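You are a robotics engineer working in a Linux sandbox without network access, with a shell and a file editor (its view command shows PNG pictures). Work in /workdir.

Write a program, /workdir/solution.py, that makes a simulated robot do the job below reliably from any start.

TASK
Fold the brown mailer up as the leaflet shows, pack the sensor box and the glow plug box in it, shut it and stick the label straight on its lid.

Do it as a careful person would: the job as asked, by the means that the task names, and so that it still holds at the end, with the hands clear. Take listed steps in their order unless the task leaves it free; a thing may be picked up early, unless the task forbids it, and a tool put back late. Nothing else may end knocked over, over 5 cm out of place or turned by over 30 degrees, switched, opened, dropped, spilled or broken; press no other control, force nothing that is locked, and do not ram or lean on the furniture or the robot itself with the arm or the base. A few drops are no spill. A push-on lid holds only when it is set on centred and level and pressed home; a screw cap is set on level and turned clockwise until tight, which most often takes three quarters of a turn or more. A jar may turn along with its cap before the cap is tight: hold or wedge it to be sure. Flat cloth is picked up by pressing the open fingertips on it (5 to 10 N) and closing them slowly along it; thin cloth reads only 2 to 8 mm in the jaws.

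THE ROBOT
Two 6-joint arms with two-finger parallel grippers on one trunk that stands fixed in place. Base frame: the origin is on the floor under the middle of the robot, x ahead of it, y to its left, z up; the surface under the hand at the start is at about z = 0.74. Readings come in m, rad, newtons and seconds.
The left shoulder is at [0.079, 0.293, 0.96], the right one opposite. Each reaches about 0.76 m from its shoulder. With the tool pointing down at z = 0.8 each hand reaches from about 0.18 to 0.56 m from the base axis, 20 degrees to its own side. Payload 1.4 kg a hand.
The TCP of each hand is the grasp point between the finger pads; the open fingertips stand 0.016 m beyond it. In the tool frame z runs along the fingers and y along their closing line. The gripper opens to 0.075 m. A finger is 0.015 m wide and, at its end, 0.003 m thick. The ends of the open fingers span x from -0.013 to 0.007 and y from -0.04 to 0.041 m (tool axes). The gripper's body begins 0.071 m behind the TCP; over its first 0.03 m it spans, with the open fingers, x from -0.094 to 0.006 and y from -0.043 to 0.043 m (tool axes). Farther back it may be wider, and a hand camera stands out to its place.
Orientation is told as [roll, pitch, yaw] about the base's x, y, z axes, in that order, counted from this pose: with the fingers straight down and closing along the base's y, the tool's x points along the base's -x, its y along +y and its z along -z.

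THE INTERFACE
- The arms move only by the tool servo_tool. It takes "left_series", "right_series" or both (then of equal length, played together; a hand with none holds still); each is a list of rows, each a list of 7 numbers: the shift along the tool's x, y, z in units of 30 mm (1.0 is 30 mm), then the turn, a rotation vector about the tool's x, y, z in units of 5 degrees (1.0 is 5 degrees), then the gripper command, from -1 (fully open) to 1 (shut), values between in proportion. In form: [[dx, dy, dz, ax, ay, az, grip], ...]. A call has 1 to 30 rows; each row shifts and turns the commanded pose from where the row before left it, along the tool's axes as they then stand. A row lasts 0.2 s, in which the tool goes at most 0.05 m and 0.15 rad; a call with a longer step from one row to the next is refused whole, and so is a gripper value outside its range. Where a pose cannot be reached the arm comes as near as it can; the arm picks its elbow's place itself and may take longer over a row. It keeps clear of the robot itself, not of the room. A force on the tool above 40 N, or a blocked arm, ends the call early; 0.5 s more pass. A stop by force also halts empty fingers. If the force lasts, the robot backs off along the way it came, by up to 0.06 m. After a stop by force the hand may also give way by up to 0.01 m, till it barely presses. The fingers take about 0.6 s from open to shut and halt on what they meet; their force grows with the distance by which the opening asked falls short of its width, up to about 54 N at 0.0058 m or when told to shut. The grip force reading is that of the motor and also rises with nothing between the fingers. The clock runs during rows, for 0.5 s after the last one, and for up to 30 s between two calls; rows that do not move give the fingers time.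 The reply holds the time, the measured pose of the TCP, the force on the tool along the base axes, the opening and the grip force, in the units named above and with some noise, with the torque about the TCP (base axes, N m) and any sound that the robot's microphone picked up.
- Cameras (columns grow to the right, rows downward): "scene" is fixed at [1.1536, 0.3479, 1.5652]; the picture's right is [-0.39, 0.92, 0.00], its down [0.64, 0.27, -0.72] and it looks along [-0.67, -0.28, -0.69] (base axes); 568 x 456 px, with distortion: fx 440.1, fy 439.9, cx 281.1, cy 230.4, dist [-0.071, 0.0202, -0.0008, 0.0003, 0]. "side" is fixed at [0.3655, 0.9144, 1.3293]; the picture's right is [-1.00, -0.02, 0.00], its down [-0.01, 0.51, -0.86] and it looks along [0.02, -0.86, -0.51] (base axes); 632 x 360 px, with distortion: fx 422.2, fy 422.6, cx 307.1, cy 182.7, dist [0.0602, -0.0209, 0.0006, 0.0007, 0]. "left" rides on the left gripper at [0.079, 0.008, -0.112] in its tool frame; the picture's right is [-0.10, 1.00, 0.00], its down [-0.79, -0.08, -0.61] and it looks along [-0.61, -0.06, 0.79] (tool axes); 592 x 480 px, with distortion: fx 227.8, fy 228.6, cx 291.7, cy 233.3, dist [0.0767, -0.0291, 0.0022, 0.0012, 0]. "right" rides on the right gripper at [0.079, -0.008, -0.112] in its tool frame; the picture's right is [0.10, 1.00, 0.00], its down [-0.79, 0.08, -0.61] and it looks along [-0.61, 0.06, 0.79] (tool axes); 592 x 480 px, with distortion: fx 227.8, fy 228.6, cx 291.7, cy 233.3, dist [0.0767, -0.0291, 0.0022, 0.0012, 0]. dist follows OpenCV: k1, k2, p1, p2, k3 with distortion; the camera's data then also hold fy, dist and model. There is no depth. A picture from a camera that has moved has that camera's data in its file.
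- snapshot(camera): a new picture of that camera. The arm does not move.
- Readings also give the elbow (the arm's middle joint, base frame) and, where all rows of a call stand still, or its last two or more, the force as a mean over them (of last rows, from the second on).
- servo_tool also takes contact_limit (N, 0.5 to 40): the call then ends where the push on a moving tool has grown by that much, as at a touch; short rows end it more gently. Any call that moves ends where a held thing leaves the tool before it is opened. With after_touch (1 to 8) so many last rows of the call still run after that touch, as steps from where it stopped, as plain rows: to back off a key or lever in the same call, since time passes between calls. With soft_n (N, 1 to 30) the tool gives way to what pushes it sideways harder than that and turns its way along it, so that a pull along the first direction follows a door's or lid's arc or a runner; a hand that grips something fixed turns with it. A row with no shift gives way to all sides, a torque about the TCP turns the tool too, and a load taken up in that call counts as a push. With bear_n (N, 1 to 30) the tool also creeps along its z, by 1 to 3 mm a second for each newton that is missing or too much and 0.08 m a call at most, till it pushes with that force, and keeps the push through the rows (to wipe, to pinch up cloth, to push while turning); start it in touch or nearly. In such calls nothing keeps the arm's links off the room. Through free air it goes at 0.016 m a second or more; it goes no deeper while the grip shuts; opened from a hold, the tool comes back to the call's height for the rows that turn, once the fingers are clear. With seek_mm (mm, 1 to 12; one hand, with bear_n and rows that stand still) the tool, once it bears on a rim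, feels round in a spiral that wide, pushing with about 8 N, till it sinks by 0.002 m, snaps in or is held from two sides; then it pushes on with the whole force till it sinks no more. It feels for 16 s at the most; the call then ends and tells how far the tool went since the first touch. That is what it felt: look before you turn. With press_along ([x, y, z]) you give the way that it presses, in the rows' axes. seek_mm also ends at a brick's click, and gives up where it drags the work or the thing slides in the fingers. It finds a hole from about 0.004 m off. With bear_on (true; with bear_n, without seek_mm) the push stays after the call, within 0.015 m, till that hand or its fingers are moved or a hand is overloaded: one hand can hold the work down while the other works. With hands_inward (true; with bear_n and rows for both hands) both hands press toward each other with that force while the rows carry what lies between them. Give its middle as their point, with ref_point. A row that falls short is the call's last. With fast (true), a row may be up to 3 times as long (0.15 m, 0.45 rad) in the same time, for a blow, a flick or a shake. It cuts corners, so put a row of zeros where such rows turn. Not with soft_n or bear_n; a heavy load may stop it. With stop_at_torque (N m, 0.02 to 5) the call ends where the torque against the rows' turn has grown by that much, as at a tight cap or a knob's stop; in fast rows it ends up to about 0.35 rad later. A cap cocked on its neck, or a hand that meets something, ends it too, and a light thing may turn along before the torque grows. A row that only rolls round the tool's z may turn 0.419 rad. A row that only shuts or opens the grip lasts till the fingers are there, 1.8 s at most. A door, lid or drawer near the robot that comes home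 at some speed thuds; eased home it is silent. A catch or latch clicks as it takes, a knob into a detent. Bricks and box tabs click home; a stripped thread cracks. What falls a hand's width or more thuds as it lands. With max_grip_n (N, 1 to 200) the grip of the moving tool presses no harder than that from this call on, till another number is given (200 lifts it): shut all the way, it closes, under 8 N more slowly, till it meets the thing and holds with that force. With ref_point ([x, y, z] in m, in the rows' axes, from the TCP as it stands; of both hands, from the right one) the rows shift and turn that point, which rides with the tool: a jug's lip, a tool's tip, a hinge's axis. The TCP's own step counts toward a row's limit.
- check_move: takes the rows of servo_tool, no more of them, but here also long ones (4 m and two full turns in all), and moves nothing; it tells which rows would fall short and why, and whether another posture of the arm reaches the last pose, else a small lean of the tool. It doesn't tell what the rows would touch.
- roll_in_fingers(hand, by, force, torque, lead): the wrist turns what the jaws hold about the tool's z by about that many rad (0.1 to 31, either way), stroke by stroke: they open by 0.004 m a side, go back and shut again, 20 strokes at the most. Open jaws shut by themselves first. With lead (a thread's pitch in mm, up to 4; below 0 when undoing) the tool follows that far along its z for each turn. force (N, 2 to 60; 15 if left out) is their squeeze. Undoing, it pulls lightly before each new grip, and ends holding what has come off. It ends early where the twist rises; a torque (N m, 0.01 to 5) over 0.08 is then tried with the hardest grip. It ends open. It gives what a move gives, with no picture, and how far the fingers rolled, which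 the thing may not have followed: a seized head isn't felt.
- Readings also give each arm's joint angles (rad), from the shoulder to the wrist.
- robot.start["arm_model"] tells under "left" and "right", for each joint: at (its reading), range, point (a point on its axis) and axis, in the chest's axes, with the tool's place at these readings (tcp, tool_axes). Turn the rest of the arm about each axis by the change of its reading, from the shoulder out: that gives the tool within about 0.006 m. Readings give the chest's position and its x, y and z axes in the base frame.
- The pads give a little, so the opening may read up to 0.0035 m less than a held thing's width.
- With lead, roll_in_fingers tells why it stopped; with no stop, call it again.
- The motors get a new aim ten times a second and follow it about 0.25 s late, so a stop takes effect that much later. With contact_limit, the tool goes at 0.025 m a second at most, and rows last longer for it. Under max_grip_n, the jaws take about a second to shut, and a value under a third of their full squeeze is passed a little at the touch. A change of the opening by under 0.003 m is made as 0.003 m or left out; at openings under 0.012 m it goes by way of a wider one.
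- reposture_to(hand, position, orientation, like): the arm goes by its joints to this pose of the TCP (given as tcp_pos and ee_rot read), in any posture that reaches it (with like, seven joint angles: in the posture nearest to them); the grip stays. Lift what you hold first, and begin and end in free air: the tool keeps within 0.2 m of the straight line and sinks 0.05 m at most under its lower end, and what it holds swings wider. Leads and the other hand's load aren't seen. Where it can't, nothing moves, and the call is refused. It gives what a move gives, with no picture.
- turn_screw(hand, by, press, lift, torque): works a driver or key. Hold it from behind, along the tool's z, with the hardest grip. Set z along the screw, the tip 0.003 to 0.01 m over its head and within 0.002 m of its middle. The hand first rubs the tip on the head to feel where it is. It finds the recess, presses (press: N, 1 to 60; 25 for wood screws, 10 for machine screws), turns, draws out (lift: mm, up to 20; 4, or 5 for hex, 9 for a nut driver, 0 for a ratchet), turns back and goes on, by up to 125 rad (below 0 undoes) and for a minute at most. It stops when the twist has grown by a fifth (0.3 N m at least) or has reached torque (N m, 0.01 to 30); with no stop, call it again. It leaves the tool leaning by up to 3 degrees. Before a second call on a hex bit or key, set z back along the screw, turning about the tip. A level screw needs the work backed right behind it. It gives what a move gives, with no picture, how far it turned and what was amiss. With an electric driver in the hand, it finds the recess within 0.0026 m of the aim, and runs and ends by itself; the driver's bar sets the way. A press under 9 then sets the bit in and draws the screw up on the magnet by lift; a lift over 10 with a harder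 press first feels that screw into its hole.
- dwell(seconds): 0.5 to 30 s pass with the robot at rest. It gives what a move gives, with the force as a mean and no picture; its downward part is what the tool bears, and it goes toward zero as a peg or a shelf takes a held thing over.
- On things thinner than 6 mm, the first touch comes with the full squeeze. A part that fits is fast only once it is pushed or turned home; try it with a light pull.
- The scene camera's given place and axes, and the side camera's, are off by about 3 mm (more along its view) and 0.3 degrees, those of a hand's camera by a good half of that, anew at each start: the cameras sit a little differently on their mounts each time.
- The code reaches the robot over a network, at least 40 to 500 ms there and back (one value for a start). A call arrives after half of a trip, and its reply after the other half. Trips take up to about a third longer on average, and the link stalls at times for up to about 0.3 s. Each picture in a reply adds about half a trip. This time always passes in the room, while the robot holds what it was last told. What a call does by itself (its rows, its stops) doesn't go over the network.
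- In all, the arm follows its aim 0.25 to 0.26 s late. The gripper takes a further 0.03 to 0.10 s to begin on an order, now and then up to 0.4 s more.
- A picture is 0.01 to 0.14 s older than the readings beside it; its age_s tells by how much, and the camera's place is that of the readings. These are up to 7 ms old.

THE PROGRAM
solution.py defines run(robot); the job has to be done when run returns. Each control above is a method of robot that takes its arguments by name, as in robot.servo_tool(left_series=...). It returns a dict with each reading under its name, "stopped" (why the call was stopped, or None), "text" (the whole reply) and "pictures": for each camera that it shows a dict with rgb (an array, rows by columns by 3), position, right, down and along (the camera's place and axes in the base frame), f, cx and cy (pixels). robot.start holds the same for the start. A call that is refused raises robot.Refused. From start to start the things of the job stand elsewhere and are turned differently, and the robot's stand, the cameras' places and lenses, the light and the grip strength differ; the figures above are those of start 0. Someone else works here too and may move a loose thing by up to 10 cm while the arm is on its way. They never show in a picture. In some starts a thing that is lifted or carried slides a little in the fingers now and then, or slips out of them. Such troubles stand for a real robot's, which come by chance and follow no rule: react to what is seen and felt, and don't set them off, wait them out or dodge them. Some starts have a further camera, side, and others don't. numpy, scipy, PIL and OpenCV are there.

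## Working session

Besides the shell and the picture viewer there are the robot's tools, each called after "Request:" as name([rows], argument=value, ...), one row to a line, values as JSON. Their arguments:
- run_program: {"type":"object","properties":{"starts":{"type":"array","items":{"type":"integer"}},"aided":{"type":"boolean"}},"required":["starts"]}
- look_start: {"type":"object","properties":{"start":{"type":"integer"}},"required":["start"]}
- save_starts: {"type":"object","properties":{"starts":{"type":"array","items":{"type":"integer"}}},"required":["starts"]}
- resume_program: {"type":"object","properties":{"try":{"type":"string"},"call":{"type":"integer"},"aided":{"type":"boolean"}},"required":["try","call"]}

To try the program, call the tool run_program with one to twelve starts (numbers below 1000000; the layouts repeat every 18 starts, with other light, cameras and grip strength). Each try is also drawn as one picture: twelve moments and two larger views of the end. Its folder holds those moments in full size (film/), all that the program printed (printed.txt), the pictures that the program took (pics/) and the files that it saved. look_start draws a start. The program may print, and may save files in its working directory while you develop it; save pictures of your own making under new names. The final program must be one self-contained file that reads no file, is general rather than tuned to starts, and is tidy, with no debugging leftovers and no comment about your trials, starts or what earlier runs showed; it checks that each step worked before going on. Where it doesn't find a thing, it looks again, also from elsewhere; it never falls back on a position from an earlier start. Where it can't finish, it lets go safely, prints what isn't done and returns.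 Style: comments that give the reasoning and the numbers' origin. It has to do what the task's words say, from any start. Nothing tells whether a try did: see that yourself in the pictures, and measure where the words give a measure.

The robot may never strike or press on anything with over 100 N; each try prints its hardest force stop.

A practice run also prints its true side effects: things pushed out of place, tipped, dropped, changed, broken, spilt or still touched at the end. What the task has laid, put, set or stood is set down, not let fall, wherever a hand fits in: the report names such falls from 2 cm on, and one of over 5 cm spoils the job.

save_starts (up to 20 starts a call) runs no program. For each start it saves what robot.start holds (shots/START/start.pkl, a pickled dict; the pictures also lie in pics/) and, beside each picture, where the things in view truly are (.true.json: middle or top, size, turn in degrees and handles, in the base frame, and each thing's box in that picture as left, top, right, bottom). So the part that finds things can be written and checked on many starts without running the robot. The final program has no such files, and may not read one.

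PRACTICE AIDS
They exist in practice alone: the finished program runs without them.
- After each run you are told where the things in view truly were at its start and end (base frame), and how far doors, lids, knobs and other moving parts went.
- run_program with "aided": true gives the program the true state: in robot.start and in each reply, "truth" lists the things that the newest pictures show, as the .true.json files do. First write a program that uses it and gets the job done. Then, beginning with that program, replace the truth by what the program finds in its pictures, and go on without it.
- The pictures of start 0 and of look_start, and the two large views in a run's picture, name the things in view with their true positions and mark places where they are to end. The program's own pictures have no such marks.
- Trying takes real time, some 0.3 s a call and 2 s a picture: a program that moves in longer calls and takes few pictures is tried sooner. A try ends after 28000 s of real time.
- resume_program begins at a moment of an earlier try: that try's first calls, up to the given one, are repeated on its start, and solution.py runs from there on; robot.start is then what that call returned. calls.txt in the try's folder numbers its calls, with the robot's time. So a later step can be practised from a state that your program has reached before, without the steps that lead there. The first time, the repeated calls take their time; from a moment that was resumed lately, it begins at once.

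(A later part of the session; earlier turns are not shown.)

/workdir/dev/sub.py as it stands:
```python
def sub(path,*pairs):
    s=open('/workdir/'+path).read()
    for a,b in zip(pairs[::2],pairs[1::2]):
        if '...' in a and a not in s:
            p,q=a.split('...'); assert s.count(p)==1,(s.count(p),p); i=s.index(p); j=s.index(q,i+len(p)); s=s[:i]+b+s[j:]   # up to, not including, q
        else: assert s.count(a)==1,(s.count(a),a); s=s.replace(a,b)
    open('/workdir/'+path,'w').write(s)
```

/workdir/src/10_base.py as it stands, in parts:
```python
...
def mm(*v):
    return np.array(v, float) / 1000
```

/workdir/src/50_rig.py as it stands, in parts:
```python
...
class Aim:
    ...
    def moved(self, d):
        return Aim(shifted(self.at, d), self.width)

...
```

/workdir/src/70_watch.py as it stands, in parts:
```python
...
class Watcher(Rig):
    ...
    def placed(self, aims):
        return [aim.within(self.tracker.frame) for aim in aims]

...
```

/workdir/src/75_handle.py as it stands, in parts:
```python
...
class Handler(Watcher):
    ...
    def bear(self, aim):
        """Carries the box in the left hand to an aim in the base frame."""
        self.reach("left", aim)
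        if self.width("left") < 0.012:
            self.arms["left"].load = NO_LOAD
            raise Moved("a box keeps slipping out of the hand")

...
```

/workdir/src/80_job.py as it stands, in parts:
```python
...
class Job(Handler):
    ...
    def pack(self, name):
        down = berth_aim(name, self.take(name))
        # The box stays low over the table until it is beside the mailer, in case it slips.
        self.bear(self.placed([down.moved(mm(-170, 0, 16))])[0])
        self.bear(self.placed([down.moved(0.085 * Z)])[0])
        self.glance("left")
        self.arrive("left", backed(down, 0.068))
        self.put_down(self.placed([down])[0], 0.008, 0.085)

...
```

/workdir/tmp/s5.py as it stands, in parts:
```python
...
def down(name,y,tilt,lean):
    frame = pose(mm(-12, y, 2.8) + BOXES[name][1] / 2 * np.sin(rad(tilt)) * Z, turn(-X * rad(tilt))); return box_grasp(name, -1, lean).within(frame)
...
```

```bash
cd /workdir && cat src/70_watch.py src/30_mailer.py dev/harness.py dev/x10.py dev/build.py
```

```text
# ------------------------------------------------------------------ looking about

class Watcher(Rig):
    """Knows where everything is, and moves the hands between those things."""

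    def __init__(self, robot):
        super().__init__(robot)
        self.things = {}        # blocks of what stands on the table beside the mailer
        self.packed = {}        # boxes in the mailer: x, y, yaw in its frame
        self.labelled = False

    def trace(self, *a, **k):
        pass

    def angle(self, crease):
        return self.tracker.angle(crease)

    def placed(self, aims):
        return [aim.within(self.tracker.frame) for aim in aims]

    def obstacles(self):
        return panel_blocks(self.tracker["mailer"]) + list(self.things.values())

    def comfort(self, hand, poses, width, obstacles, room=0.025, push=None, frames=None):
        """1 or more where a hand can well take a pose, and push there; 0 or less where it cannot.

        With the mailer's frame for each pose, the forearm also has to clear the lid."""
        chain = self.chains[hand]
        q = chain.angles(poses)
        balls = arm_balls(chain, np.nan_to_num(q), width or 0)
        q = q - self.tracker[hand][:6]
        # At 35 degrees the elbow has 5 mm of reach left, at 60 degrees 30 mm.
        scores = [chain.margin(q) / 0.35, (np.nan_to_num(deg(q[:, 2])) - 35) / 25,
                  clearance(balls, [BEAM]) / 0.03, clearance(balls, obstacles) / room]
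        if frames is not None and self.angle("back") > 45:
            lid = panel_blocks(self.tracker["mailer"], ("lid", "tuck", "left wing", "right wing"))
            lid = [(back @ self.tracker.frame @ inverse(frames), low, high) for back, low, high in lid]
            scores.append(0.5 + clearance((balls[0][:, balls[1] == LINK_RADIUS], LINK_RADIUS), lid) / 0.016)
        if push is not None:
            q = q + (push[:, None] @ chain.jacobian(q))[:, 0] * (1 / STIFFNESS + FLEX)
            scores.append(clearance(arm_balls(chain, np.nan_to_num(q), width or 0), [BEAM]) / 0.025)
        return np.min(scores, 0)

    def reach(self, hand, aim):
        """Travels to an aim in the base frame; an idle other hand makes way if it has to."""
        obstacles = self.obstacles() + [TABLE_TOP]
        try:
            return self.travel(hand, aim, obstacles)
        except Blocked:
            if self.arms[OTHER[hand]].push.any():
                raise
            self.park(OTHER[hand])
            return self.travel(hand, aim, obstacles)

    def park(self, hand):
        rest = tool([0.30, -0.33 * SIDE[hand], 0.95], -X)
        if gap(self.goal(hand), rest)[0] > 0.02:
            self.travel(hand, Aim(rest), self.obstacles() + [TABLE_TOP])

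    def peer(self, hand, target, bearings, rises, distance):
        """Brings a hand's camera to that distance from a point, from the roomiest of these directions (degrees)."""
        chain, poses = self.chains[hand], []
        seat = pose(mm(79, -8 * SIDE[hand], -128), turn(rad([-3.5 * SIDE[hand], -37.7, 0])))
        for bearing in rad(bearings):
            for rise in rad(rises):
                out = np.cos(rise) * heading(bearing) + np.sin(rise) * Z
                camera = tool(target + distance * out, heading(bearing), 90 - deg(rise))
                poses += [camera @ pose(R=turn(Z * roll)) @ inverse(seat) for roll in rad(np.arange(0, 360, 20))]
        score = self.comfort(hand, np.array(poses), FULL_OPENING, self.obstacles() + [TABLE_TOP], 0.04)
        way = np.abs(np.nan_to_num(chain.angles(np.array(poses))) - self.arms[hand].q).sum(1)
        best = np.argmax(np.minimum(score, 1) - 0.03 * way)
        if score[best] < 0.3:
            return False
        self.reach(hand, Aim(poses[best], FULL_OPENING))
        return True


# ------------------------------------------------------------------ the mailer's shape
# Measured on rectified pictures of the flat blank, in mm. The mailer's frame has its origin under
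# the middle of the floor panel, x along the front wall to the right and y toward the lid.

CARD = 0.0028                      # thickness
SIDE_X, TOP_X, INNER_X, END_X = 93.4, 160.2, 167.1, 231.5   # creases and end of a side wall
EAR_X, EAR_END, WING_X = 90.0, 139.5, 82.0
WALL_Y, LID_Y, TUCK_Y, TUCK_END, FRONT_END = 54.0, 121.0, 225.2, 286.0, 120.3


def _panels():
    """name: (parent, point on the crease, crease axis, outline)."""
    def whole(half):
        return half + [(-x, y) for x, y in half[::-1]]

    corner = [(57 + 20 * np.cos(a), 265.8 + 20 * np.sin(a)) for a in rad([0, 22, 45, 68, 90])]
    ear = [(EAR_X, 58), (EAR_END, 59), (EAR_END, 102), (116, 117), (EAR_X, 118)]
    panels = {
        "floor": (None, (0, 0), X, whole([(SIDE_X, -WALL_Y), (SIDE_X, WALL_Y)])),
        "front": ("floor", (0, -WALL_Y), -X,
                  whole([(0.1, -109.5), (8, -112.5), (11, -FRONT_END), (EAR_X, -FRONT_END), (EAR_X, -WALL_Y)])),
        "back": ("floor", (0, WALL_Y), X, whole([(EAR_X, WALL_Y), (EAR_X, LID_Y)])),
        "lid": ("back", (0, LID_Y), X, whole([(WING_X, LID_Y), (WING_X, TUCK_Y)])),
        "tuck": ("lid", (0, TUCK_Y), X, whole([(77, TUCK_Y)] + corner)),
    }
    sided = {
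        "front ear": ("front", EAR_X, [(x, -y) for x, y in ear]),
        "back ear": ("back", EAR_X, ear),
        "wing": ("lid", WING_X, [(WING_X, 123.5), (95, 125.5), (105, 131), (120, 143.6), (EAR_END, 167.5),
                                 (EAR_END, 198), (WING_X, 219.3)]),
        "outer": ("floor", SIDE_X, [(SIDE_X, -55.2), (TOP_X, -55.2), (TOP_X, 55.2), (SIDE_X, 55.2)]),
        "top": ("outer", TOP_X, [(TOP_X, -51.5), (INNER_X, -51.3), (INNER_X, 51.3), (TOP_X, 51.5)]),
        "inner": ("top", INNER_X, [(INNER_X, -51.3), (END_X, -48), (END_X, 48), (INNER_X, 51.3)]),
    }
    for side, s in (("left", -1), ("right", 1)):
        for name, (parent, x, outline) in sided.items():
            parent = parent if parent in panels else f"{side} {parent}"
            panels[f"{side} {name}"] = (parent, (s * x, 0), -s * Y, [(s * a, b) for a, b in outline])
    return {name: (parent, mm(*point, CARD * 500), axis, np.array(outline) / 1000)
            for name, (parent, point, axis, outline) in panels.items()}


PANELS = _panels()
NAMES = list(PANELS)
CREASES = NAMES[1:]
SIDE = {"left": -1, "right": 1}    # sign of x in the mailer's frame


def _rim(step=0.006):
    """Points along every panel's outline: panel number, place and outward normal, all unfolded."""
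    owner, place, normal = [], [], []
    for k, name in enumerate(NAMES):
        outline = PANELS[name][3]
        way = np.sign(cv2.contourArea(outline.astype(np.float32), oriented=True))
        for a, b in zip(outline, np.roll(outline, -1, 0)):
            n = int(round(np.linalg.norm(b - a) / step))
            for t in (np.arange(n) + 0.5) / max(n, 1):
                owner.append(k)
                place.append([*(a + t * (b - a)), CARD / 2])
                normal.append(way * unit([b[1] - a[1], a[0] - b[0], 0]))
    return np.array(owner), np.array(place), np.array(normal)


RIM_OWNER, RIM_PLACE, RIM_NORMAL = _rim()


def frame_at(place):
    """The frame on the table at x, y, yaw; for rows of them, a stack of frames."""
    place = np.asarray(place, float)
    frame = np.broadcast_to(pose(TABLE * Z), place.shape[:-1] + (4, 4)).copy()
    c, s = np.cos(place[..., 2]), np.sin(place[..., 2])
    frame[..., 0, 0], frame[..., 0, 1], frame[..., 1, 0], frame[..., 1, 1] = c, -s, s, c
    frame[..., :2, 3] = place[..., :2]
    return frame


def place_of(frame):
    return np.r_[frame[:2, 3], np.arctan2(frame[1, 0], frame[0, 0])]


def panel_poses(state):
    """Where each panel's unfolded coordinates lie. state: x, y, yaw, then the creases' angles."""
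    poses = {"floor": frame_at(state[:3])}
    for name, angle in zip(CREASES, state[3:]):
        parent, point, axis, _ = PANELS[name]
        poses[name] = poses[parent] @ about(point, axis * angle)
    return poses


def panel_blocks(state, names=NAMES):
    poses = panel_poses(state)
    return [block(poses[name], [*PANELS[name][3].min(0), 0], [*PANELS[name][3].max(0), CARD]) for name in names]


def fine_outline(name, step=0.02):
    """A panel's outline with enough points to bend with a lens's distortion."""
    outline = PANELS[name][3]
    return np.vstack([np.linspace(a, b, int(np.linalg.norm(b - a) / step) + 1, endpoint=False)
                      for a, b in zip(outline, np.roll(outline, -1, 0))])


OUTLINES = {name: fine_outline(name) for name in NAMES}

BOXES = {"glow plug box": mm(115, 30, 19), "sensor box": mm(75, 42, 21)}

# ================= DEV HARNESS =================
import pickle, base64, traceback, zlib
np.set_printoptions(precision=1,suppress=True,linewidth=200)
class Spy:
    def __init__(s,robot):
        s.r=robot; s.start=robot.start; s.n=0; s.log=[]; s.truth={}; s.last=robot.start; s.rig=None; s.tag=''
        s.note(robot.start)
    def note(s,r):
        for t in r.get('truth') or []: s.truth[t['name']]=t
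    def __getattr__(s,name):
        f=getattr(s.r,name)
        if name=='Refused': return f
        def call(**kw):
            s.n+=1
            r=f(**kw)
            e=dict(n=s.n,name=name,kw=kw,tag=s.tag,r={k:v for k,v in r.items() if k not in('pictures','text','truth')})
            if name=='snapshot':
                c=kw['camera']; p=dict(r['pictures'][c]); p['rgb']=cv2.imencode('.png',np.asarray(p['rgb']))[1].tobytes(); e['pic']=p; e['truth']=r.get('truth'); s.note(r)
                e['q']={h:np.array(s.last[h+'_joint angles'])[JOINTS] for h in HANDS}; e['w']={h:s.last[h+'_gripper_width'] for h in HANDS}
            elif 'time_s' in r:
                s.last=r
                x=[f'{k}: {v}' for k,v in r.items() if k not in s.start and 'allow' not in k and 'mean force' not in k and 'stops so far' not in k and not k.startswith('stopped in') and k not in('truth','pictures')]
                if r['stopped'] or x: print(f'   [{s.n}] !!',r['stopped'] or '',*x)
                if STRICT and (r['stopped'] and 'force' in r['stopped'] or any('out of reach' in k for k in r)): s.log.append(e); raise RuntimeError('short')
            if s.rig is not None:
                e['x']=s.rig.tracker.x.copy(); e['qd']={h:s.rig.arms[h].q.copy() for h in HANDS}; e['lead']={h:s.rig.arms[h].lead.copy() for h in HANDS}; e['push']={h:s.rig.arms[h].push.copy() for h in HANDS}
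                if name=='snapshot': e['cov']=s.rig.tracker.cov.astype('f8').copy()
            s.log.append(e)
            return r
        return call
SPY=None; CKPT={}; STRICT=False
import builtins
OUT=open('full.txt','w')
def print(*a): builtins.print(*a,file=OUT,flush=True)
def shout(*a): print(*a); builtins.print(*a)
def say(*a): print(f'[{SPY.n} t={SPY.last["time_s"]:.0f}]',*a)
def dump_state(g):
    d={k:v for k,v in g.__dict__.items() if k not in('robot','chains','arms','tracker','reading','fixed_cameras','film','show') and not callable(v)}
    return dict(n=SPY.n,x=g.tracker.x.copy(),cov=g.tracker.cov.copy(),arms={h:{k:(v.copy() if hasattr(v,'copy') else v) for k,v in a.__dict__.items() if k!='chain'} for h,a in g.arms.items()},
                model=SPY.model,chest=SPY.chest,cams=g.fixed_cameras,extra=pickle.loads(pickle.dumps(d)),reading={k:v for k,v in SPY.last.items() if k not in('pictures','truth')},truth=dict(SPY.truth))
def ckpt(g,name,quiet=False):
    CKPT[name]=dump_state(g)
    if not quiet: print(f'== ckpt {name} call {SPY.n} t={SPY.last["time_s"]:.0f}')
TRUE={n:'brown mailer '+{'front':'front wall','back':'back wall','tuck':'tuck flap'}.get(n,n).replace('outer','outer wall').replace('inner','inner wall').replace('top','wall top').replace('wing','lid wing') for n in CREASES}
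def short(n): return ''.join(w[0] for w in n.split()).upper() if ' ' in n else n
def true_state():
    m=SPY.truth['brown mailer']; return np.r_[m['centre'][:2],rad(m['yaw']),[rad(SPY.truth.get(TRUE[n],{}).get('now',0)) for n in CREASES]]
LAST=np.zeros(3+len(CREASES))
def text(x,diff=False):
    keep=np.abs(x-LAST)>0.012 if diff else np.abs(x)>0.035
    t=(f'({x[0]*1000:.0f},{x[1]*1000:.0f},{deg(x[2]):.0f}) ' if not diff or np.abs((x-LAST)[:3]*[1,1,0.1]).max()>0.0015 else '')
    if diff:
        LAST[3:][keep[3:]]=x[3:][keep[3:]]
        if t: LAST[:3]=x[:3]
    return t+' '.join(f'{short(n)}={deg(a):.0f}' for n,a,k in zip(CREASES,x[3:],keep[3:]) if k)
def true_text():
    m=SPY.truth.get('brown mailer')
    return text(true_state(),True)+(f" TILT {m['tilt']} z {m['centre'][2]}" if m['tilt'] else '') if m else ''
def peek(g,*cams,tag=''):
    old=SPY.tag; SPY.tag=tag or old
    for c in cams or ('scene',): SPY.snapshot(camera=c)
    SPY.tag=old; say(tag,'|',true_text())
def where(g,h,tag=''):
    M=inverse(g.tracker.frame); a=apply(M,g.tip(h)[:3,3])*1000; b=apply(M,g.goal(h)[:3,3])*1000
    say(tag,h,'at',a,'off',a-b,'F',M[:3,:3]@g.force(h),'w %.1f'%(g.width(h)*1000))
def run(robot):
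    global SPY
    SPY=Spy(robot)
    st=pickle.loads(zlib.decompress(base64.b64decode(RESUME))) if RESUME else None
    if st:
        SPY.start=dict(st['reading']); SPY.start.update(arm_model=st['model'],pictures={c:None for c in st['cams']}); SPY.start['chest position']=st['chest']; SPY.n=st['n']; SPY.last=SPY.start; SPY.truth=st['truth']
    SPY.model=SPY.start['arm_model']; SPY.chest=SPY.start['chest position']
    g=make(SPY); SPY.rig=g
    if st:
        g.tracker.x=st['x']; g.tracker.cov=st['cov']; g.__dict__.update(st['extra'])
        for h in HANDS: g.arms[h].__dict__.update(st['arms'][h])
    try: experiment(g)
    except Exception: shout(traceback.format_exc(limit=-3))
    ckpt(g,'end')
    pickle.dump(dict(log=SPY.log,ckpt=CKPT,model=SPY.model,chest=SPY.chest,start=None if st else robot.start),open('log.pkl','wb'))
class Aided(Job):
    film=('scene',)
    def glance(s,h): s.look(h,quiet=True)
    def find_box(s,n): s.look('left',*s.fixed_cameras[:1],quiet=True)
    def find_label(s): del s.things['feeder']; s.look('right',quiet=True)
    def look(s,*cams,quiet=False):
        old=SPY.tag; SPY.tag='glance' if quiet else 'look'; views=[s.view(c) for c in cams or s.fixed_cameras+list(HANDS)]; SPY.tag=old
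        x=true_state(); tr=s.tracker; F=inverse(frame_at(x[:3])); note=''
        for n in BOXES if not len(s.arms['left'].load) else ():
            t=SPY.truth[n]; h=np.array(t['size'])/2; T=frame_at([*t['centre'][:2],rad(t['yaw'])]); s.things[n]=block(T,h*[-1,-1,0],h*[1,1,2])
            if np.linalg.norm(t['centre'][:2]-x[:2])<0.08:
                del s.things[n]; p=place_of(F@T)
                if n not in s.packed or np.abs(p-s.packed[n])[:2].max()>0.003: note+=f" {n[:4]}({p[0]*1000:.0f},{p[1]*1000:.0f},{wrap(deg(p[2]),180):.0f}) tilt {t['tilt']}"
                s.packed[n]=p
        t=SPY.truth['label']; T=pose(t['centre'],turn(Z*rad(t['yaw']))); s.things.setdefault('feeder',block(T,mm(-62,-42,-75),mm(62,105,12)))
        if np.linalg.norm(t['centre'][:2]-x[:2])<0.06 and not quiet: s.labelled=True; note+=f" label {(F@T)[:3,3]*1000} {deg(place_of(F@T)[2]):.0f} {t['foot_top_z']}"
        t=SPY.truth.get('mailer leaflet')
        if t: s.things['easel']=block(frame_at([*t['centre'][:2],rad(t['yaw']+90)])@pose([-0.0965,0,0],turn(Y*rad(27))),[0,-.21,0],[.01,.21,.3])
        if np.linalg.norm(x[:2]-tr.x[:2])>0.003 or abs(wrap(x[2]-tr.x[2]))>rad(1.2): tr.expect_place(x[:3],0.001,rad(0.5))
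        else: tr.loosen(0.001,rad(0.3))
        for n,a in zip(CREASES,x[3:]): tr.expect(n,deg(a),0.5)
        f=tr.update(views,(6,4,3,3))
        if not quiet: say('look %.2f'%f,true_text(),note)
    show=None
    def trace(s,label,az=None,el=None):
        if label.startswith(('==','to ')): return print(' ',label)
        if s.show is not None and not label.startswith(s.show): return
        M=s.tracker.frame[:3,:3].T; t=''
        for h in HANDS:
            if 0.01<np.abs(s.arms[h].push[:3]).max() and abs(s.arms[h].push[2]+HOLD_N)>0.01: t+=f" {h[0]} off{-M@s.behind(h)*1000} F{M@s.arms[h].push[:3]} "
        t+=' w%.1f/%.1f'%(s.width('left')*1000,s.width('right')*1000)
        if az is not None:
            old=SPY.tag; SPY.tag=label
            for c in s.film: SPY.snapshot(camera=c)
            SPY.tag=old; t+=' | '+true_text()
        say(label,t.replace('[ ','[').replace('  ',' '))
    def attempt(s,step,later): ckpt(s,str(SPY.n),True); super().attempt(step,later)
def make(robot): return (Aided if AIDED else Job)(robot)
AIDED=True
def calibrate(g):
    tr=g.tracker; S=g.robot.start['pictures']
    v=g.view('scene',S['scene']); pl,sc=find_blank([v],tr); tr.expect_place(pl,0.01,0.05); tr.update([v])
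    for h in HANDS: tr.update([g.view(h,S[h])],(30,20,12,8,5,3,3))
    fits=[]
    for h in HANDS:
        s=-SIDE[h]; g.park(OTHER[h])
        for d,a,lean,tw in [((0,0.04,0.15),180,0,0),((0.02,0.04,0.11),130,35,130),((0.0,0.07,0.12),80,20,160),((0.04,0.08,0.11),160,45,75),((-0.03,0.04,0.11),220,35,120),((0.0,0.12,0.10),170,25,-110)]:
            for t in np.linspace(0,1,8):
                c=np.r_[tr.x[:2]*(1-t)+t*np.array([0.36,s*0.12]),TABLE]; T=tool(c+np.array(d)*[1,s,1],heading(s*rad(a)),lean,heading(s*rad(tw))); q=g.chains[h].angles(T)
                if g.chains[h].margin(q)>0.2 and clearance(arm_balls(g.chains[h],q,0),[BEAM])>0.03: break
            g.reach(h,Aim(T,0)); fits.append(tr.update([g.view(h)]))
    g.park(h); say('cal',np.array(fits)*100,text(tr['mailer']),'true',true_text())
def experiment(g):
    if not RESUME: calibrate(g)
    g.look(); stages=g.stages()
    while RESUME and all(s.done() for s in stages[0]): del stages[0]
    g.work(stages)
    for h in HANDS: g.park(h)
    g.look(); shout('finished',SPY.n,SPY.last['time_s'])
import sys,glob,pickle,base64,zlib
# build.py exp.py [run ckpt]   |  build.py final
src=''.join(open(f).read() for f in sorted(glob.glob('/workdir/src/*.py')))
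if sys.argv[1]!='final':
    res=''
    if len(sys.argv)>2:
        st=pickle.load(open(f'/workdir/runs/{sys.argv[2]}/log.pkl','rb'))['ckpt'][sys.argv[3]]
        res=base64.b64encode(zlib.compress(pickle.dumps(st))).decode(); print('resume',sys.argv[2],'call',st['n'])
    src+=open('/workdir/dev/harness.py').read()+open(sys.argv[1]).read()+f'\nRESUME={res!r}\n'
compile(src,'solution.py','exec')
open('/workdir/solution.py','w').write(src)
```

```bash
cd /workdir && cat src/60_aims.py src/25_shape.py
```

```text
# ------------------------------------------------------------------ hand poses
# All paths are written in mm for the mailer's right side and mirrored for its left.


def at(side, point, camera, lean=0, toward=0, width=0.0):
    """An aim in the mailer's frame; camera and toward are headings in degrees from its x."""
    flip = np.array([SIDE[side], 1, 1])
    return Aim(tool(flip * point / 1000, flip * heading(rad(camera)), lean, flip * heading(rad(toward))), width / 1000)


def on_panel(name, point, **angles):
    """Where a point of the flat blank (mm) lies in the mailer's frame, with creases at these angles."""
    point = np.array(point, float)
    while name != "floor":
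        parent, hinge, axis, _ = PANELS[name]
        point = apply(about(hinge * 1000, axis * rad(angles.get(name.split()[-1], 0))), point)
        name = parent
    return point


def backed(aim, distance):
    """The aim drawn back along the fingers."""
    return aim.moved(-distance * aim.at[:3, 2])


# Where a flat flap is taken by its edge: middle of its crease, way out, length, camera's heading, lean toward it.
EDGES = {"front": ((40, -WALL_Y), -Y, FRONT_END - WALL_Y, 0, 0),
         "tuck": ((35, TUCK_Y), Y, TUCK_END - TUCK_Y, 0, 0),
         "inner": ((INNER_X, -3), X, END_X - INNER_X, -90, 26)}


def stroke_aim(side, flap, tilt, width=75.0, newtons=0.0):
    """Open jaws astride a flat flap, tilted about the fingertip that presses behind its crease."""
    crease, out, length, camera, lean = EDGES[flap]
    pivot = np.r_[crease, CARD * 1000] - out * 0.65 * (75 - length)
    flip = np.array([SIDE[side], 1, 1])
    upright = at(side, pivot + out * width / 2 + 7 * np.sin(rad(lean)) * Z, camera, lean, camera).at
    tilted = about(flip * pivot / 1000, rad(tilt) * np.cross(flip * out, Z)) @ upright
    force = -newtons * (Z + flip * out * (0.04 + tilt / 400))
    return Aim(tilted, width / 1000, force, np.cross(flip * pivot / 1000 - tilted[:3, 3], force))


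def front_aim(angle, r):
    return at("right", on_panel("front", (30, -WALL_Y - r, -2.5), front=angle), 185, np.interp(angle, [20, 120, 165], [48, 66, 60]), -82)


def back_aim(angle, lid, x, y, camera=-44, lean=49, toward=48):
    return at("left", on_panel("tuck", (x, y, -3), back=angle, lid=lid, tuck=8 * (y > TUCK_Y)), camera, lean, toward)


# The finger's way under the tuck and down the rising lid and back wall, as arguments of back_aim.
BACK_START = (0, 0, 80, 290)
BACK = [(0, 0, 65, 274), (4, 3, 64, 272), (10, 8, 66, 262), (18, 12, 68, 212), (30, 14, 68, 210), (45, 17, 68, 203),
        (55, 16, 66, 180, -55, 52, 56), (70, 12, 64, 152, -70, 52, 65), (90, 3, 60, 126, -75, 46, 68),
        (115, 0, 50, 112, -70, 38, 70), (140, 0, 45, 108, -60, 32, 70), (158, 0, 45, 105, -60, 30, 70)]
# Where the other hand pins the floor meanwhile, leaning out of the rising wall's way.
BACK_PIN = at("left", (0, -32, 2.8), -15, 49, -110, 6)
FRONT_PIN = at("right", (0, 22, 2.8), 180, 8, -175, 10)


def front_grasp(side, wall, x=-44, lean=32, width=None):
    """Jaws across the front wall, 22 mm below its rim, the wrist leaning away from the given side."""
    aim = at(side, (x, -WALL_Y, 46), 180, lean, 180)
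    return Aim(about(mm(0, -WALL_Y, 1.4), X * rad(90 - wall)) @ aim.at, width and width / 1000)


def ear_aim(side, wall, angle, lean, off=4, height=16):
    way = {"front": [(-125, 50, -35), (-105, 50, -15), (-100, 50, -15), (-95, 56, -25), (-85, 57, -12)],
           "back": [(-50, 55, 35), (-80, 55, 0), (-90, 55, -10), (-120, 50, -30), (-135, 52, -45)]}[wall]
    point = on_panel(f"right {wall} ear", (130, (WALL_Y + height) * (1 if wall == "back" else -1), -off), ear=angle, **{wall: lean})
    return at(side, point, *(np.interp(angle, [-35, 0, 45, 90, 140], column) for column in np.transpose(way)))


def roll_aim(side, x, z, lean, width, back=20, y=-10):
    """Jaws across a side wall, with the inner fingertip at x, z."""
    aim = at(side, (x, y, z), -90, np.hypot(lean, back), deg(np.arctan2(-back, lean)), width)
    across = aim.at[:3, 1]
    return aim.moved(across * np.sign(across[0]) * SIDE[side] * width / 2000)


# The way of the inner fingertip over a side wall: x, z, lean outward, opening, lean to the front, y.
ROLL_UP = [(245, 5, 50, 0, 10, -15), (210, 5, 50, 0, 10, -20), (182, 22, 50, 0, 12, -20), (160, 55, 46, 0, 18, -15),
           (130, 82, 42, 10, 25, -10), (100, 91, 40, 36, 30, -5), (78, 91, 36, 46, 33, 0)]
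ROLL_AGAIN = [(120, 97, 50, 74, 25, -5), (70, 100, 46, 72, 30, 0), (50, 94, 42, 62, 34, 0)]
ROLL_DOWN = [(62, 76, 27, 44, 34, 0), (60, 58, 16, 42, 33, 2), (64, 45, 6, 36, 32, 4), (73, 38, 0, 25, 32, 5)]


def side_grasp(side, z, width=None, lean=32):
    """Jaws across a side wall, the wrist leaning to the front to keep clear of the lid."""
    aim = at(side, (90, 5 - (z - 30) * np.tan(rad(32)) + 0.3 * (lean - 32), z), -90, lean, -90)
    return Aim(aim.at, width and width / 1000)


def clamp_aim(hand, wall):
    return front_grasp(OTHER[hand], 89) if wall == "front" else side_grasp(hand, 42)


def ridge_aim(side):
    return at(side, (88, 0, 70), 0, 8, 0, 36)


def box_grasp(flip=1, lean=0, width=None):
    """Jaws across a box's width, in a frame under its middle."""
    return Aim(tool(0.007 * Z, flip * X, lean), width)


# Where the boxes are let go: y, and a tilt that keeps the wrist off the standing lid.
BERTHS = {"glow plug box": (2, 8), "sensor box": (24, 17)}


def berth_aim(name, lean=0):
    y, tilt = BERTHS[name]
    return box_grasp(-1, lean).within(pose(mm(-9, y, 2.8) + BOXES[name][1] / 2 * np.sin(rad(tilt)) * Z, turn(X * rad(tilt))))


def spread_aim(share):
    """The jaws opening from beside the back wall, the hind finger nearly staying where it is."""
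    return at("right", (-9, 33 - 16 * share, 12), 180, 12, -90, 54 * share)


def lid_frame(lid, tuck):
    """Takes the mailer's frame along with a tuck that was upright."""
    return about(mm(0, WALL_Y, 1.4 + LID_Y - WALL_Y), X * rad(lid)) @ about(mm(0, WALL_Y, 1.4 + TUCK_Y - WALL_Y), X * rad(tuck))


def tuck_grasp(side, lid, tuck, width=None):
    """Jaws across the tuck, 22 mm from its crease, the wrist leaning out to the side."""
    return Aim(lid_frame(lid, tuck) @ at(side, (42, WALL_Y, 195), 0, 50, 0).at, width and width / 1000)


def wing_aim(side, lid, x, ahead, width):
    """Jaws across the lid's plane, the front fingertip at x and so many mm ahead of that plane."""
    aim = at(side, (x, WALL_Y - ahead, 123), -13, 70, -13, width)
    across = aim.at[:3, 1] * np.sign(aim.at[1, 1])
    return Aim(lid_frame(lid, 0) @ shifted(aim.at, across * width / 2000), aim.width)


WING = [(127, 16, 56), (120, 36, 58), (102, 46, 60), (80, 44, 58), (60, 38, 50), (46, 32, 42)]


def rim_aim(side):
    """Shut fingertips on a side wall's top, the hand leaning out of the lid's way."""
    return at(side, (91, -5, 71), -120, 35, -15, 3)


def jaw_aim(side, point, lean, width, finger=1, toward=-78):
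    """Open jaws one behind the other, with the front fingertip (1) or the hind one (-1) at a point."""
    aim = at(side, np.array(point), 0, lean, toward, width)
    return aim.moved(aim.at[:3, 1] * np.sign(aim.at[1, 1]) * finger * width / 2000)


def tuck_aim(side, lid, tuck, off=3):
    """The front fingertip on the tuck near its edge; the hand turns with the tuck's slope."""
    lean, toward = (np.interp(lid + tuck, [35, 77, 120, 157], way) for way in ([48, 38, 42, 56], [-5, -45, -70, -78]))
    return jaw_aim(side, on_panel("tuck", (15, TUCK_END - 16, -off), back=90, lid=lid, tuck=tuck), lean, 74, 1, toward)


def label_aim(y, z, pitch, swing, flip, width=None):
    """Jaws over and under the label's near end, in its frame; swing turns the hand in the label's plane."""
    level = np.array([flip * X, -flip * Z, Y]).T
    return Aim(pose(mm(0, y, z), turn(-X * rad(pitch)) @ turn(Z * rad(swing)) @ level), width and width / 1000)


LABEL_SEAT = pose(mm(20, 0, 69))   # the label's frame on the shut lid, as on the leaflet's last picture
LAY = [(-6, 72), (-6, 53), (-18, 34), (-23, 17)]


def label_press(hand, y):
    """Both fingertips on the laid label, side by side across it."""
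    return at(hand, (20 * SIDE[hand], y, 68), -90, 10, -90, 30)


LABEL_PIN = at("left", (-20, 22, 68), 0, 25, 20)


# ------------------------------------------------------------------ the robot's shape

def _hand_balls():
    """Balls (x, y, z, radius in mm, from the fingertips) that fill a hand with its fingers shut.

    The outline was measured in pictures that one hand took of the other.
    """
    balls = [(2, 0, -5, 5), (-1, 0, -17, 9), (-1, 0, -33, 12), (-20, 0, -33, 10), (-38, 0, -50, 11)]
    balls += [(x, y, -55, 13) for x in (-1, -20) for y in (-7, 7)]                       # fingers
    balls += [(x, y, -83, 17) for x in (-80, -55, -28, -3) for y in (-31, -10, 10, 31)]  # slide plate
    balls += [(x, y, -66, 10) for x in (-86, -65) for y in (-14, 14)] + [(-82, 0, -110, 17)]
    balls += [(-44, 0, z, 31) for z in (-120, -145, -170)]                               # wrist
    balls += [(x, 0, -137, 7) for x in (0, 20, 40, 60)] + [(86, 0, -136, 19)]            # camera on its stalk
    return np.array(balls, float) / 1000


HAND_BALLS = _hand_balls()
FINGER_BALLS = 9
LINK_RADIUS = 0.034


def block(frame, low, high):
    """An obstacle: a box between two corners in a frame."""
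    return inverse(frame), np.array(low, float), np.array(high, float)


BEAM = block(np.eye(4), [-0.08, -0.435, 0.807], [0.163, 0.435, 0.857])     # the trunk's cross beam
TABLE_TOP = block(np.eye(4), [-1, -1, 0], [2, 1, TABLE])
NO_LOAD = np.zeros((0, 4))


def arm_balls(chain, q, width, load=NO_LOAD):
    """Centres and radii of balls that fill an arm from the elbow on, at true joint angles q."""
    T, points, axes = chain.links(q)
    fingers, spread = HAND_BALLS[:FINGER_BALLS], np.array([0, width / 2, 0, 0])
    hand = np.vstack([fingers + spread, fingers - spread, HAND_BALLS[FINGER_BALLS:], load])
    hub = T[..., :3, :3] @ chain.hub + T[..., :3, 3]
    elbow, wrist, out = points[..., 2, :], points[..., 3, :], unit(points[..., 4, :] - hub)
    arm = [elbow + t * (wrist - elbow) for t in np.linspace(0, 1, 9)]
    arm += [hub + out * d for d in (0, 0.03, 0.055)] + [(hub + wrist) / 2]
    return np.concatenate([apply(T, hand[:, :3]), np.stack(arm, -2)], -2), np.r_[hand[:, 3], [LINK_RADIUS] * len(arm)]


def apart(a, b):
    """The gap between two arms' balls; the robot's own guard wants 14 mm more round the thick links."""
    distance = np.linalg.norm(a[0][..., :, None, :] - b[0][..., None, :, :], axis=-1)
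    first, second = (radii + 0.014 * (radii == LINK_RADIUS) for _, radii in (a, b))
    return (distance - first[:, None] - second).min((-1, -2))


def clearance(balls, blocks):
    """The gap between a set of balls and the nearest of some obstacles."""
    least = np.ones(balls[0].shape[:-2])
    for back, low, high in blocks:
        centres = apply(back, balls[0])
        outside = np.maximum(low - centres, centres - high)
        distance = np.linalg.norm(np.maximum(outside, 0), axis=-1) + np.minimum(outside.max(-1), 0)
        least = np.minimum(least, (distance - balls[1]).min(-1))
    return least
```

```bash
cd /workdir && cat src/50_rig.py; cat tmp/b4.py | head -40; cat tmp/v.sh tmp/all.sh dev/sub.py
```

```text
# ------------------------------------------------------------------ moving the arms

FULL_OPENING = 0.075
ROWS_PER_CALL, ROW_TIME = 30, 0.2
# Ways round things, shortest first: how far the hand rises, draws back toward its shoulder and steps aside.
DETOURS = sorted(((rise, back, aside) for rise in (0, 0.04, 0.1, 0.18, 0.25) for back in (0, 0.05, 0.11)
                  for aside in (0, 0.06, 0.14)), key=lambda way: np.dot(way, [1, 1.2, 1.4]))
# Friction keeps each joint this far behind its aim (rad), so the aim is led by as much.
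LAG = np.array([0.003, 0.012, 0.010, 0.006, 0.006, 0.006])
# N m per rad between a joint and its aim, from pressing on the table and reading the force.
STIFFNESS = np.array([80.0, 80.0, 80.0, 10.0, 10.0, 10.0])
# Rad per N m between a motor and its link: pressed on the table, the tips read 3 to 8 mm too low.
FLEX = np.array([0.0005, 0.0007, 0.0005, 0.008, 0.010, 0.010])


def tool(point, to_camera, lean=0.0, toward=None):
    """A fingertip pose. Upright, the fingers point down and the camera stands out along to_camera;
    from there the wrist is leant by `lean` degrees toward the level direction `toward`."""
    x = unit([to_camera[0], to_camera[1], 0])
    R = np.array([x, np.cross(-Z, x), -Z]).T
    if lean:
        R = turn(rad(lean) * np.cross(Z, unit(x if toward is None else toward))) @ R
    return pose(point, R)


class Aim:
    """A waypoint: the fingertips' pose, the opening (None keeps it), and the force and torque
    that they are to put on the work there."""

    def __init__(self, at, width=None, force=(0, 0, 0), torque=(0, 0, 0)):
        self.at, self.width, self.push = at, width, np.r_[force, torque].astype(float)

    def within(self, frame):
        R = frame[:3, :3]
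        return Aim(frame @ self.at, self.width, R @ self.push[:3], R @ self.push[3:])

    def moved(self, d):
        return Aim(shifted(self.at, d), self.width)

    def pushing(self, force):
        return Aim(self.at, self.width, force)


class Arm:
    """What is known of one arm's command; the rows of servo_tool are steps from the last one."""

    def __init__(self, chain, joints):
        self.chain, self.width = chain, FULL_OPENING
        self.load = NO_LOAD                 # balls that fill what the hand carries
        self.restart(joints)

    def restart(self, joints):
        self.q = joints.copy()              # where the joints are meant to be
        self.push = np.zeros(6)
        self.lead = np.zeros(6)             # against friction
        self.late = False
        self.aim = self.chain.tip(joints)   # the pose that the robot has been given

    @property
    def knot(self):
        return np.r_[self.q, self.push, self.width]

    def wound(self, knot):
        """The joint aims that make the soft joints deliver a knot's force."""
        return knot[:6] + self.chain.jacobian(knot[:6]).T @ knot[6:12] * (1 / STIFFNESS + FLEX)

    def bend(self):
        """How much farther the motors have turned than the links, under the present force."""
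        return self.chain.jacobian(self.q).T @ self.push * FLEX

    def row(self, knot):
        """The row that leads to a knot of a path: six joint positions, force, torque and opening."""
        self.lead = np.clip(self.lead + 2 * (knot[:6] - self.q), -LAG, LAG)
        self.q, self.push, self.width = knot[:6], knot[6:12], knot[12]
        aim = self.chain.tip(np.clip(self.wound(knot) + self.lead, *(self.chain.range + [0.004, -0.004]).T))
        # A row may not be longer than 0.05 m and 0.15 rad; what is left over goes into the next.
        length = max(np.divide(gap(self.aim @ inverse(TIP), aim @ inverse(TIP)), [0.045, 0.14]))
        self.late = length > 1
        aim = between(self.aim, aim, 1 / length) if self.late else aim
        step = TIP @ inverse(self.aim) @ aim @ inverse(TIP)
        self.aim = aim
        grip = np.clip(1 - 2 * self.width / FULL_OPENING, -1, 1)
        return [*(step[:3, 3] / 0.03).tolist(), *(deg(turn_of(step[:3, :3])) / 5).tolist(), float(grip)]


class Rig:
    """The robot, moved in true base-frame poses of the fingertips."""

    def __init__(self, robot):
        self.robot, self.reading = robot, robot.start
        chest = np.array(self.reading["chest position"])
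        self.chains = {hand: Chain(self.reading["arm_model"][hand], chest) for hand in HANDS}
        self.arms = {hand: Arm(self.chains[hand], self.joints(hand)) for hand in HANDS}
        self.tracker = Tracker(self.chains)
        self.clicks = 0
        self.fixed_cameras = [c for c in ("scene", "side") if c in robot.start["pictures"]]

    def joints(self, hand):
        return np.array(self.reading[hand + "_joint angles"])[JOINTS]

    def width(self, hand):
        return self.reading[hand + "_gripper_width"]

    def force(self, hand):
        return np.array(self.reading[hand + "_contact_force"])

    def tip(self, hand):
        """Where the fingertips are."""
        return self.chains[hand].tip(self.joints(hand) - self.arms[hand].bend(), self.tracker[hand])

    def goal(self, hand):
        """Where they were last sent."""
        return self.chains[hand].tip(self.arms[hand].q, self.tracker[hand])

    def behind(self, hand):
        return (self.goal(hand) - self.tip(hand))[:3, 3]

    def view(self, camera, picture=None):
        picture = picture or self.robot.snapshot(camera=camera)["pictures"][camera]
        view = View(camera, picture, {hand: self.joints(hand) for hand in HANDS})
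        self.tracker.place(view)
        return view

    def plan(self, hand, aims, speed):
        """Knots, a row apart, along straight lines through the aims."""
        arm, error = self.arms[hand], self.tracker[hand]
        knot, last, path = arm.knot, self.goal(hand), []
        for aim in aims:
            start, end = knot[6:], np.r_[aim.push, knot[12] if aim.width is None else aim.width]
            change = end - start
            distance, angle = gap(last, aim.at)
            distance = max(distance, np.linalg.norm(change[:3]) / 700)   # the arm gives about 700 N/m
            angle += 0.02 * np.linalg.norm(change[:3])                   # and the wrist up to 0.02 rad/N
            rows = max(distance / (speed * ROW_TIME), angle / min(0.11, speed * ROW_TIME * 8), abs(change[6]) / 0.025)
            rows = max(1, int(np.ceil(rows - 1e-6)))
            for i in range(1, rows + 1):
                q = arm.chain.solve(between(last, aim.at, i / rows), error)
                if arm.chain.margin(q) < 0:
                    raise Failed(f"the {hand} hand cannot reach where it has to go")
                knot = np.r_[q, start + change * i / rows]
                path.append(knot)
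            last = aim.at
        return path

    def balls(self, hand, q=None, width=None):
        """Balls that fill an arm where it is meant to be, or at other joint readings."""
        arm, error = self.arms[hand], self.tracker[hand]
        q = (arm.q if q is None else q) + arm.chain.offsets(arm.q, error)
        centres, radii = arm_balls(arm.chain, q, arm.width if width is None else width, arm.load)
        return apply(arm.chain.foot(error), centres), radii

    def check_room(self, paths):
        balls = {hand: self.balls(hand, paths[hand][:, :6], paths[hand][:, 12].max()) if hand in paths
                 else self.balls(hand) for hand in HANDS}
        # The robot itself judges the poses that it is given, which lie up to 9 cm beyond a pressing hand.
        given = [arm_balls(self.chains[hand], np.array([self.arms[hand].wound(knot) for knot in path]), path[:, 12].max())
                 for hand, path in paths.items()]
        if apart(*balls.values()).min() < 0.006 or min(clearance(b, [BEAM]).min() for b in [*balls.values(), *given]) < 0.002:
            raise Failed("the arm would touch the robot")

    def play(self, paths, **options):
        """Runs joint paths of one or both arms together; the shorter one is stretched."""
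        count = max(len(path) for path in paths.values())
        for hand, path in paths.items():
            knots = np.vstack([self.arms[hand].knot, path])
            at = np.linspace(0, len(path), count + 1)[1:]
            paths[hand] = np.array([np.interp(at, np.arange(len(knots)), column) for column in knots.T]).T
        self.check_room(paths)
        rows = {hand: [self.arms[hand].row(knot) for knot in path] for hand, path in paths.items()}
        while any(self.arms[hand].late for hand in paths):
            count += 1
            for hand, path in paths.items():
                rows[hand].append(self.arms[hand].row(path[-1]))
        for first in range(0, count, ROWS_PER_CALL):
            series = {hand + "_series": rows[hand][first:first + ROWS_PER_CALL] for hand in paths}
            before = {hand: self.joints(hand) for hand in HANDS}
            self.reading = self.robot.servo_tool(**series, **options)
            self.clicks += str(self.reading.get("heard")).count("click")
            short = [hand for hand in paths if any(key.startswith(hand + " hand out of reach") for key in self.reading)]
            if self.reading["stopped"] or short:
                # The robot has dropped the old command and goes on from where the arm stands.
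                holds = {hand: [self.arms[hand].knot] for hand in HANDS if hand not in paths and self.arms[hand].push.any()}
                for hand in HANDS if self.reading["stopped"] else paths:
                    self.arms[hand].restart(self.joints(hand) if hand in paths else before[hand])
                if holds and self.reading["stopped"]:
                    self.play({hand: path * 3 for hand, path in holds.items()})
                return False
        return True

    def move(self, hand, aims, speed=0.15, **options):
        return self.move_both({hand: aims}, speed, **options)

    def move_both(self, ways, speed=0.15, **options):
        return self.play({hand: self.plan(hand, aims, speed) for hand, aims in ways.items()}, **options)

    def grip(self, hand, width, **options):
        self.play({hand: [np.r_[self.arms[hand].knot[:12], width]]}, **options)

    def correction(self, hand, axes):
        """The change of force, along the given axes, that would bring the fingertips to their goal."""
        J = self.chains[hand].jacobian(self.arms[hand].q)[:3]
        give = axes @ (J * (1 / STIFFNESS + FLEX)) @ J.T @ axes.T
        return np.linalg.solve(give, axes @ self.behind(hand)) @ axes

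    def drive(self, hand, aims, step=0.014, axes=(X, Y, Z), limit=16.0, tolerance=0.003, tries=3, **options):
        """Follows a path against a load; tells whether the hand got to its end. The arm gives
        3 to 7 mm a newton, so after each short step the force is raised by what it fell behind."""
        arm, axes = self.arms[hand], np.array(axes)
        stops, last, width = [], self.goal(hand), arm.width
        for aim in aims:
            n = max(1, int(np.ceil(np.dot(gap(last, aim.at), [1, 0.05]) / step - 0.3)))
            new = width if aim.width is None else aim.width
            stops += [Aim(between(last, aim.at, t), width + t * (new - width)) for t in np.arange(1, n + 1) / n]
            last, width = aim.at, new
        halts = 0
        for i, stop in enumerate(stops + (stops[-1:] or [Aim(last)]) * tries):
            if i >= len(stops) and np.linalg.norm(axes @ self.behind(hand)) < tolerance:
                return True
            force = arm.push[:3] + 0.9 * self.correction(hand, axes)
            halts += not self.move(hand, [stop.pushing(force * min(1, limit / (np.linalg.norm(force) + 1e-9)))], 0.1, **options)
            if halts > 2:
                raise Failed(f"the {hand} arm is held up")
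        return np.linalg.norm(axes @ self.behind(hand)) < 2 * tolerance

    def travel(self, hand, aim, obstacles, room=0.015):
        """Goes through free air, joint by joint, by the first of some detours that keeps clear."""
        arm, chain, error = self.arms[hand], self.chains[hand], self.tracker[hand]
        width = arm.width if aim.width is None else aim.width
        ends = self.goal(hand), aim.at
        last = chain.solve(aim.at, error)
        if chain.margin(last) < 0:
            raise Failed(f"the {hand} hand cannot reach where it has to go")
        other, best = self.balls(OTHER[hand]), (-room, None)
        for rise, back, aside in DETOURS:
            level = max(T[2, 3] for T in ends) + rise
            stops = [chain.solve(shifted(T, Z * (level - T[2, 3]) - SIDE[hand] * aside * Y
                                         + back * unit((chain.point[0] - T[:3, 3]) * [1, 1, 0])), error)
                     for T in ends if rise or back or aside]
            stops = [arm.q] + [np.clip(q, *(chain.range + [0.05, -0.05]).T) for q in stops if not np.isnan(q).any()] + [last]
            q = np.vstack([np.linspace(a, b, self._rows(chain, a, b) + 1)[1:] for a, b in zip(stops, stops[1:])])
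            balls = self.balls(hand, np.vstack([arm.q, q]), max(width, arm.width))
            to_robot = np.minimum(clearance(balls, [BEAM]), apart(balls, other) - 0.012)
            if to_robot[1:].min() < 0.003:
                continue
            # Near its ends a way may be as tight as the ends themselves are.
            gaps = np.minimum(clearance(balls, obstacles), to_robot)
            slack = 0.002 * np.arange(len(gaps)) - 0.004
            allowed = np.minimum(room, np.minimum(gaps[0] + slack, gaps[-1] + slack[::-1]))
            best = max(best, ((gaps - allowed).min(), q), key=lambda pair: pair[0])
            if best[0] >= 0:
                break
        q = best[1]
        if q is None:
            raise Blocked(f"the {hand} hand finds no free way")
        done = self.play({hand: np.c_[q, np.zeros((len(q), 6)), np.linspace(arm.width, width, len(q) + 1)[1:]]})
        # A stop leaves the robot's own command a little off ours. In free air the joints show by how much.
        if done and (np.abs(self.joints(hand) - arm.q) > 0.008 + 1.5 * LAG).any():
            arm.aim, arm.q = chain.tip(self.joints(hand) + arm.lead), self.joints(hand)
            self.play({hand: [np.r_[last, np.zeros(6), width]] * 2})
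        return done

    @staticmethod
    def _rows(chain, a, b):
        """Rows for a move between two joint positions, at 0.2 m and 0.6 rad a second at most."""
        poses = chain.tip(np.linspace(a, b, 7))
        return 1 + int(6 * max(max(np.divide(gap(A, B), [0.04, 0.12])) for A, B in zip(poses, poses[1:])))
import sys; sys.path.insert(0,'/workdir/dev')
from reach import *
b,g=start((0.49,0,-70),{'front':87,'back':82,'front ear':86,'back ear':86,'inner':18,'tuck':19}); g.film=[]
seat=g.seat_tabs; skip=['right']; g.seat_tabs=lambda side: skip.remove(side) if side in skip else seat(side)
with trial(b,5): g.work(g.stages()[5:7])
# v.sh run from to
sed -n "${2:-1},${3:-999}p" /workdir/runs/$1/full.txt | sed 's/; the commanded pose.*//;s/(the readings are from after the stop)//;s/  */ /g;s/the force on the tool passed its limit/FORCE/;s/the held thing left the tool/LEFT/' | cut -c1-${4:-170}
cd /workdir; (python3 dev/flow.py 0 1 2 3 4 5 6 7 8 > tmp/o1.txt 2>&1 & python3 dev/flow.py 9 10 11 12 13 14 15 16 17 > tmp/o2.txt 2>&1; wait); cat tmp/o1.txt tmp/o2.txt | cut -c1-500
def sub(path,*pairs):
    s=open('/workdir/'+path).read()
    for a,b in zip(pairs[::2],pairs[1::2]):
        if '...' in a and a not in s:
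            p,q=a.split('...'); assert s.count(p)==1,(s.count(p),p); i=s.index(p); j=s.index(q,i+len(p)); s=s[:i]+b+s[j:]   # up to, not including, q
        else: assert s.count(a)==1,(s.count(a),a); s=s.replace(a,b)
    open('/workdir/'+path,'w').write(s)
```

```bash
cd /workdir && cat > tmp/e.py <<'E'
import sys; sys.path.insert(0,'/workdir/dev')
from sub import sub
sub('src/80_job.py',"        self.bear(self.placed([down.moved(mm(-170, 0, 16))])[0])\n","        with suppress(Blocked):\n            self.bear(self.placed([down.moved(mm(-170, 0, 16))])[0])\n")
E
python3 tmp/e.py && (timeout 280 python3 dev/flow.py 3 2>&1 | cut -c1-400 | tail -3 & timeout 280 python3 tmp/b4.py 2>&1 | cut -c1-160 | tail -32; wait); python3 dev/build.py dev/x10.py
```

```text
== rolling the left wall t=0 (490,-0,-70) up -0 tilt 0 front=87 back=82 tuck=19 LFE=86 LBE=86 LI=18 RFE=86 RBE=86 RI=18 |  
righted   t=21 (487,-2,-70) up 0 tilt 1 front=90 back=93 tuck=19 LFE=86 LBE=90 LI=18 RFE=86 RBE=86 RI=18 | front/Ra:33 front/Rb:36 L_back_ear/La:36 L_back_ear/L
rolled    t=48 (488,-2,-70) up -0 tilt 0 front=90 back=82 tuck=19 LFE=89 LBE=90 LO=90 LT=79 LI=73 RFE=86 RBE=86 RI=18 | front/Ra:36 front/Rb:36 L_outer/La:2 L_i
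pinched 3.749161417127141 t=50 (488,-1,-70) up -0 tilt 0 front=90 back=82 tuck=19 LFE=89 LBE=90 LO=90 LT=90 LI=90 RFE=86 RBE=86 RI=18 | front/Ra:37 front/Rb:35 
== rolling the right wall t=54 (488,-2,-70) up -0 tilt 0 front=90 back=82 tuck=19 LFE=89 LBE=89 LO=90 LT=90 LI=90 RFE=86 RBE=86 RI=18 | front/Ra:36 front/Rb:36 
to [487.5   0. ] -85 room 1.30 t=57 (488,-1,-70) up -0 tilt 0 front=88 back=82 tuck=19 LFE=89 LBE=89 LO=90 LT=90 LI=90 RFE=86 RBE=86 RI=18 |  
rolled    t=112 (489,-2,-85) up -0 tilt 0 front=87 back=84 tuck=19 LFE=89 LBE=89 LO=89 LT=91 LI=90 RFE=89 RBE=89 RO=90 RT=79 RI=73 | L_outer/La:53 L_inner/Lb:55
== rolling the right wall t=116 (488,-2,-85) up -0 tilt 0 front=87 back=84 tuck=19 LFE=89 LBE=89 LO=89 LT=90 LI=90 RFE=87 RBE=87 RO=58 RT=51 RI=48 | L_outer/La:
rolled    t=134 (488,-2,-86) up -0 tilt 0 front=87 back=84 tuck=19 LFE=89 LBE=89 LO=89 LT=91 LI=90 RFE=89 RBE=89 RO=89 RT=80 RI=72 | L_outer/La:53 L_inner/Lb:55
pinched 3.321662382148645 t=136 (488,-2,-86) up -0 tilt 0 front=87 back=84 tuck=19 LFE=89 LBE=89 LO=89 LT=90 LI=90 RFE=89 RBE=89 RO=90 RT=90 RI=90 | L_outer/La:
21s calls 123
3 493 calls 860s cpu 33  |lffe 412 60 -25 r1.30 |rfw 400 100 -40 |llife 475 100 -70 r1.30 |frbe 425 140 -100 r1.16 |rrw 412 200 -105 r0.77 |pgpb 437 160 -35 r1.30 |pgpb 437 160 -35 r1.30 taken 1 30 |bt 362 140 -80 r0.94 |sl 350 80 -90 r1.30 (-15, 1)
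```

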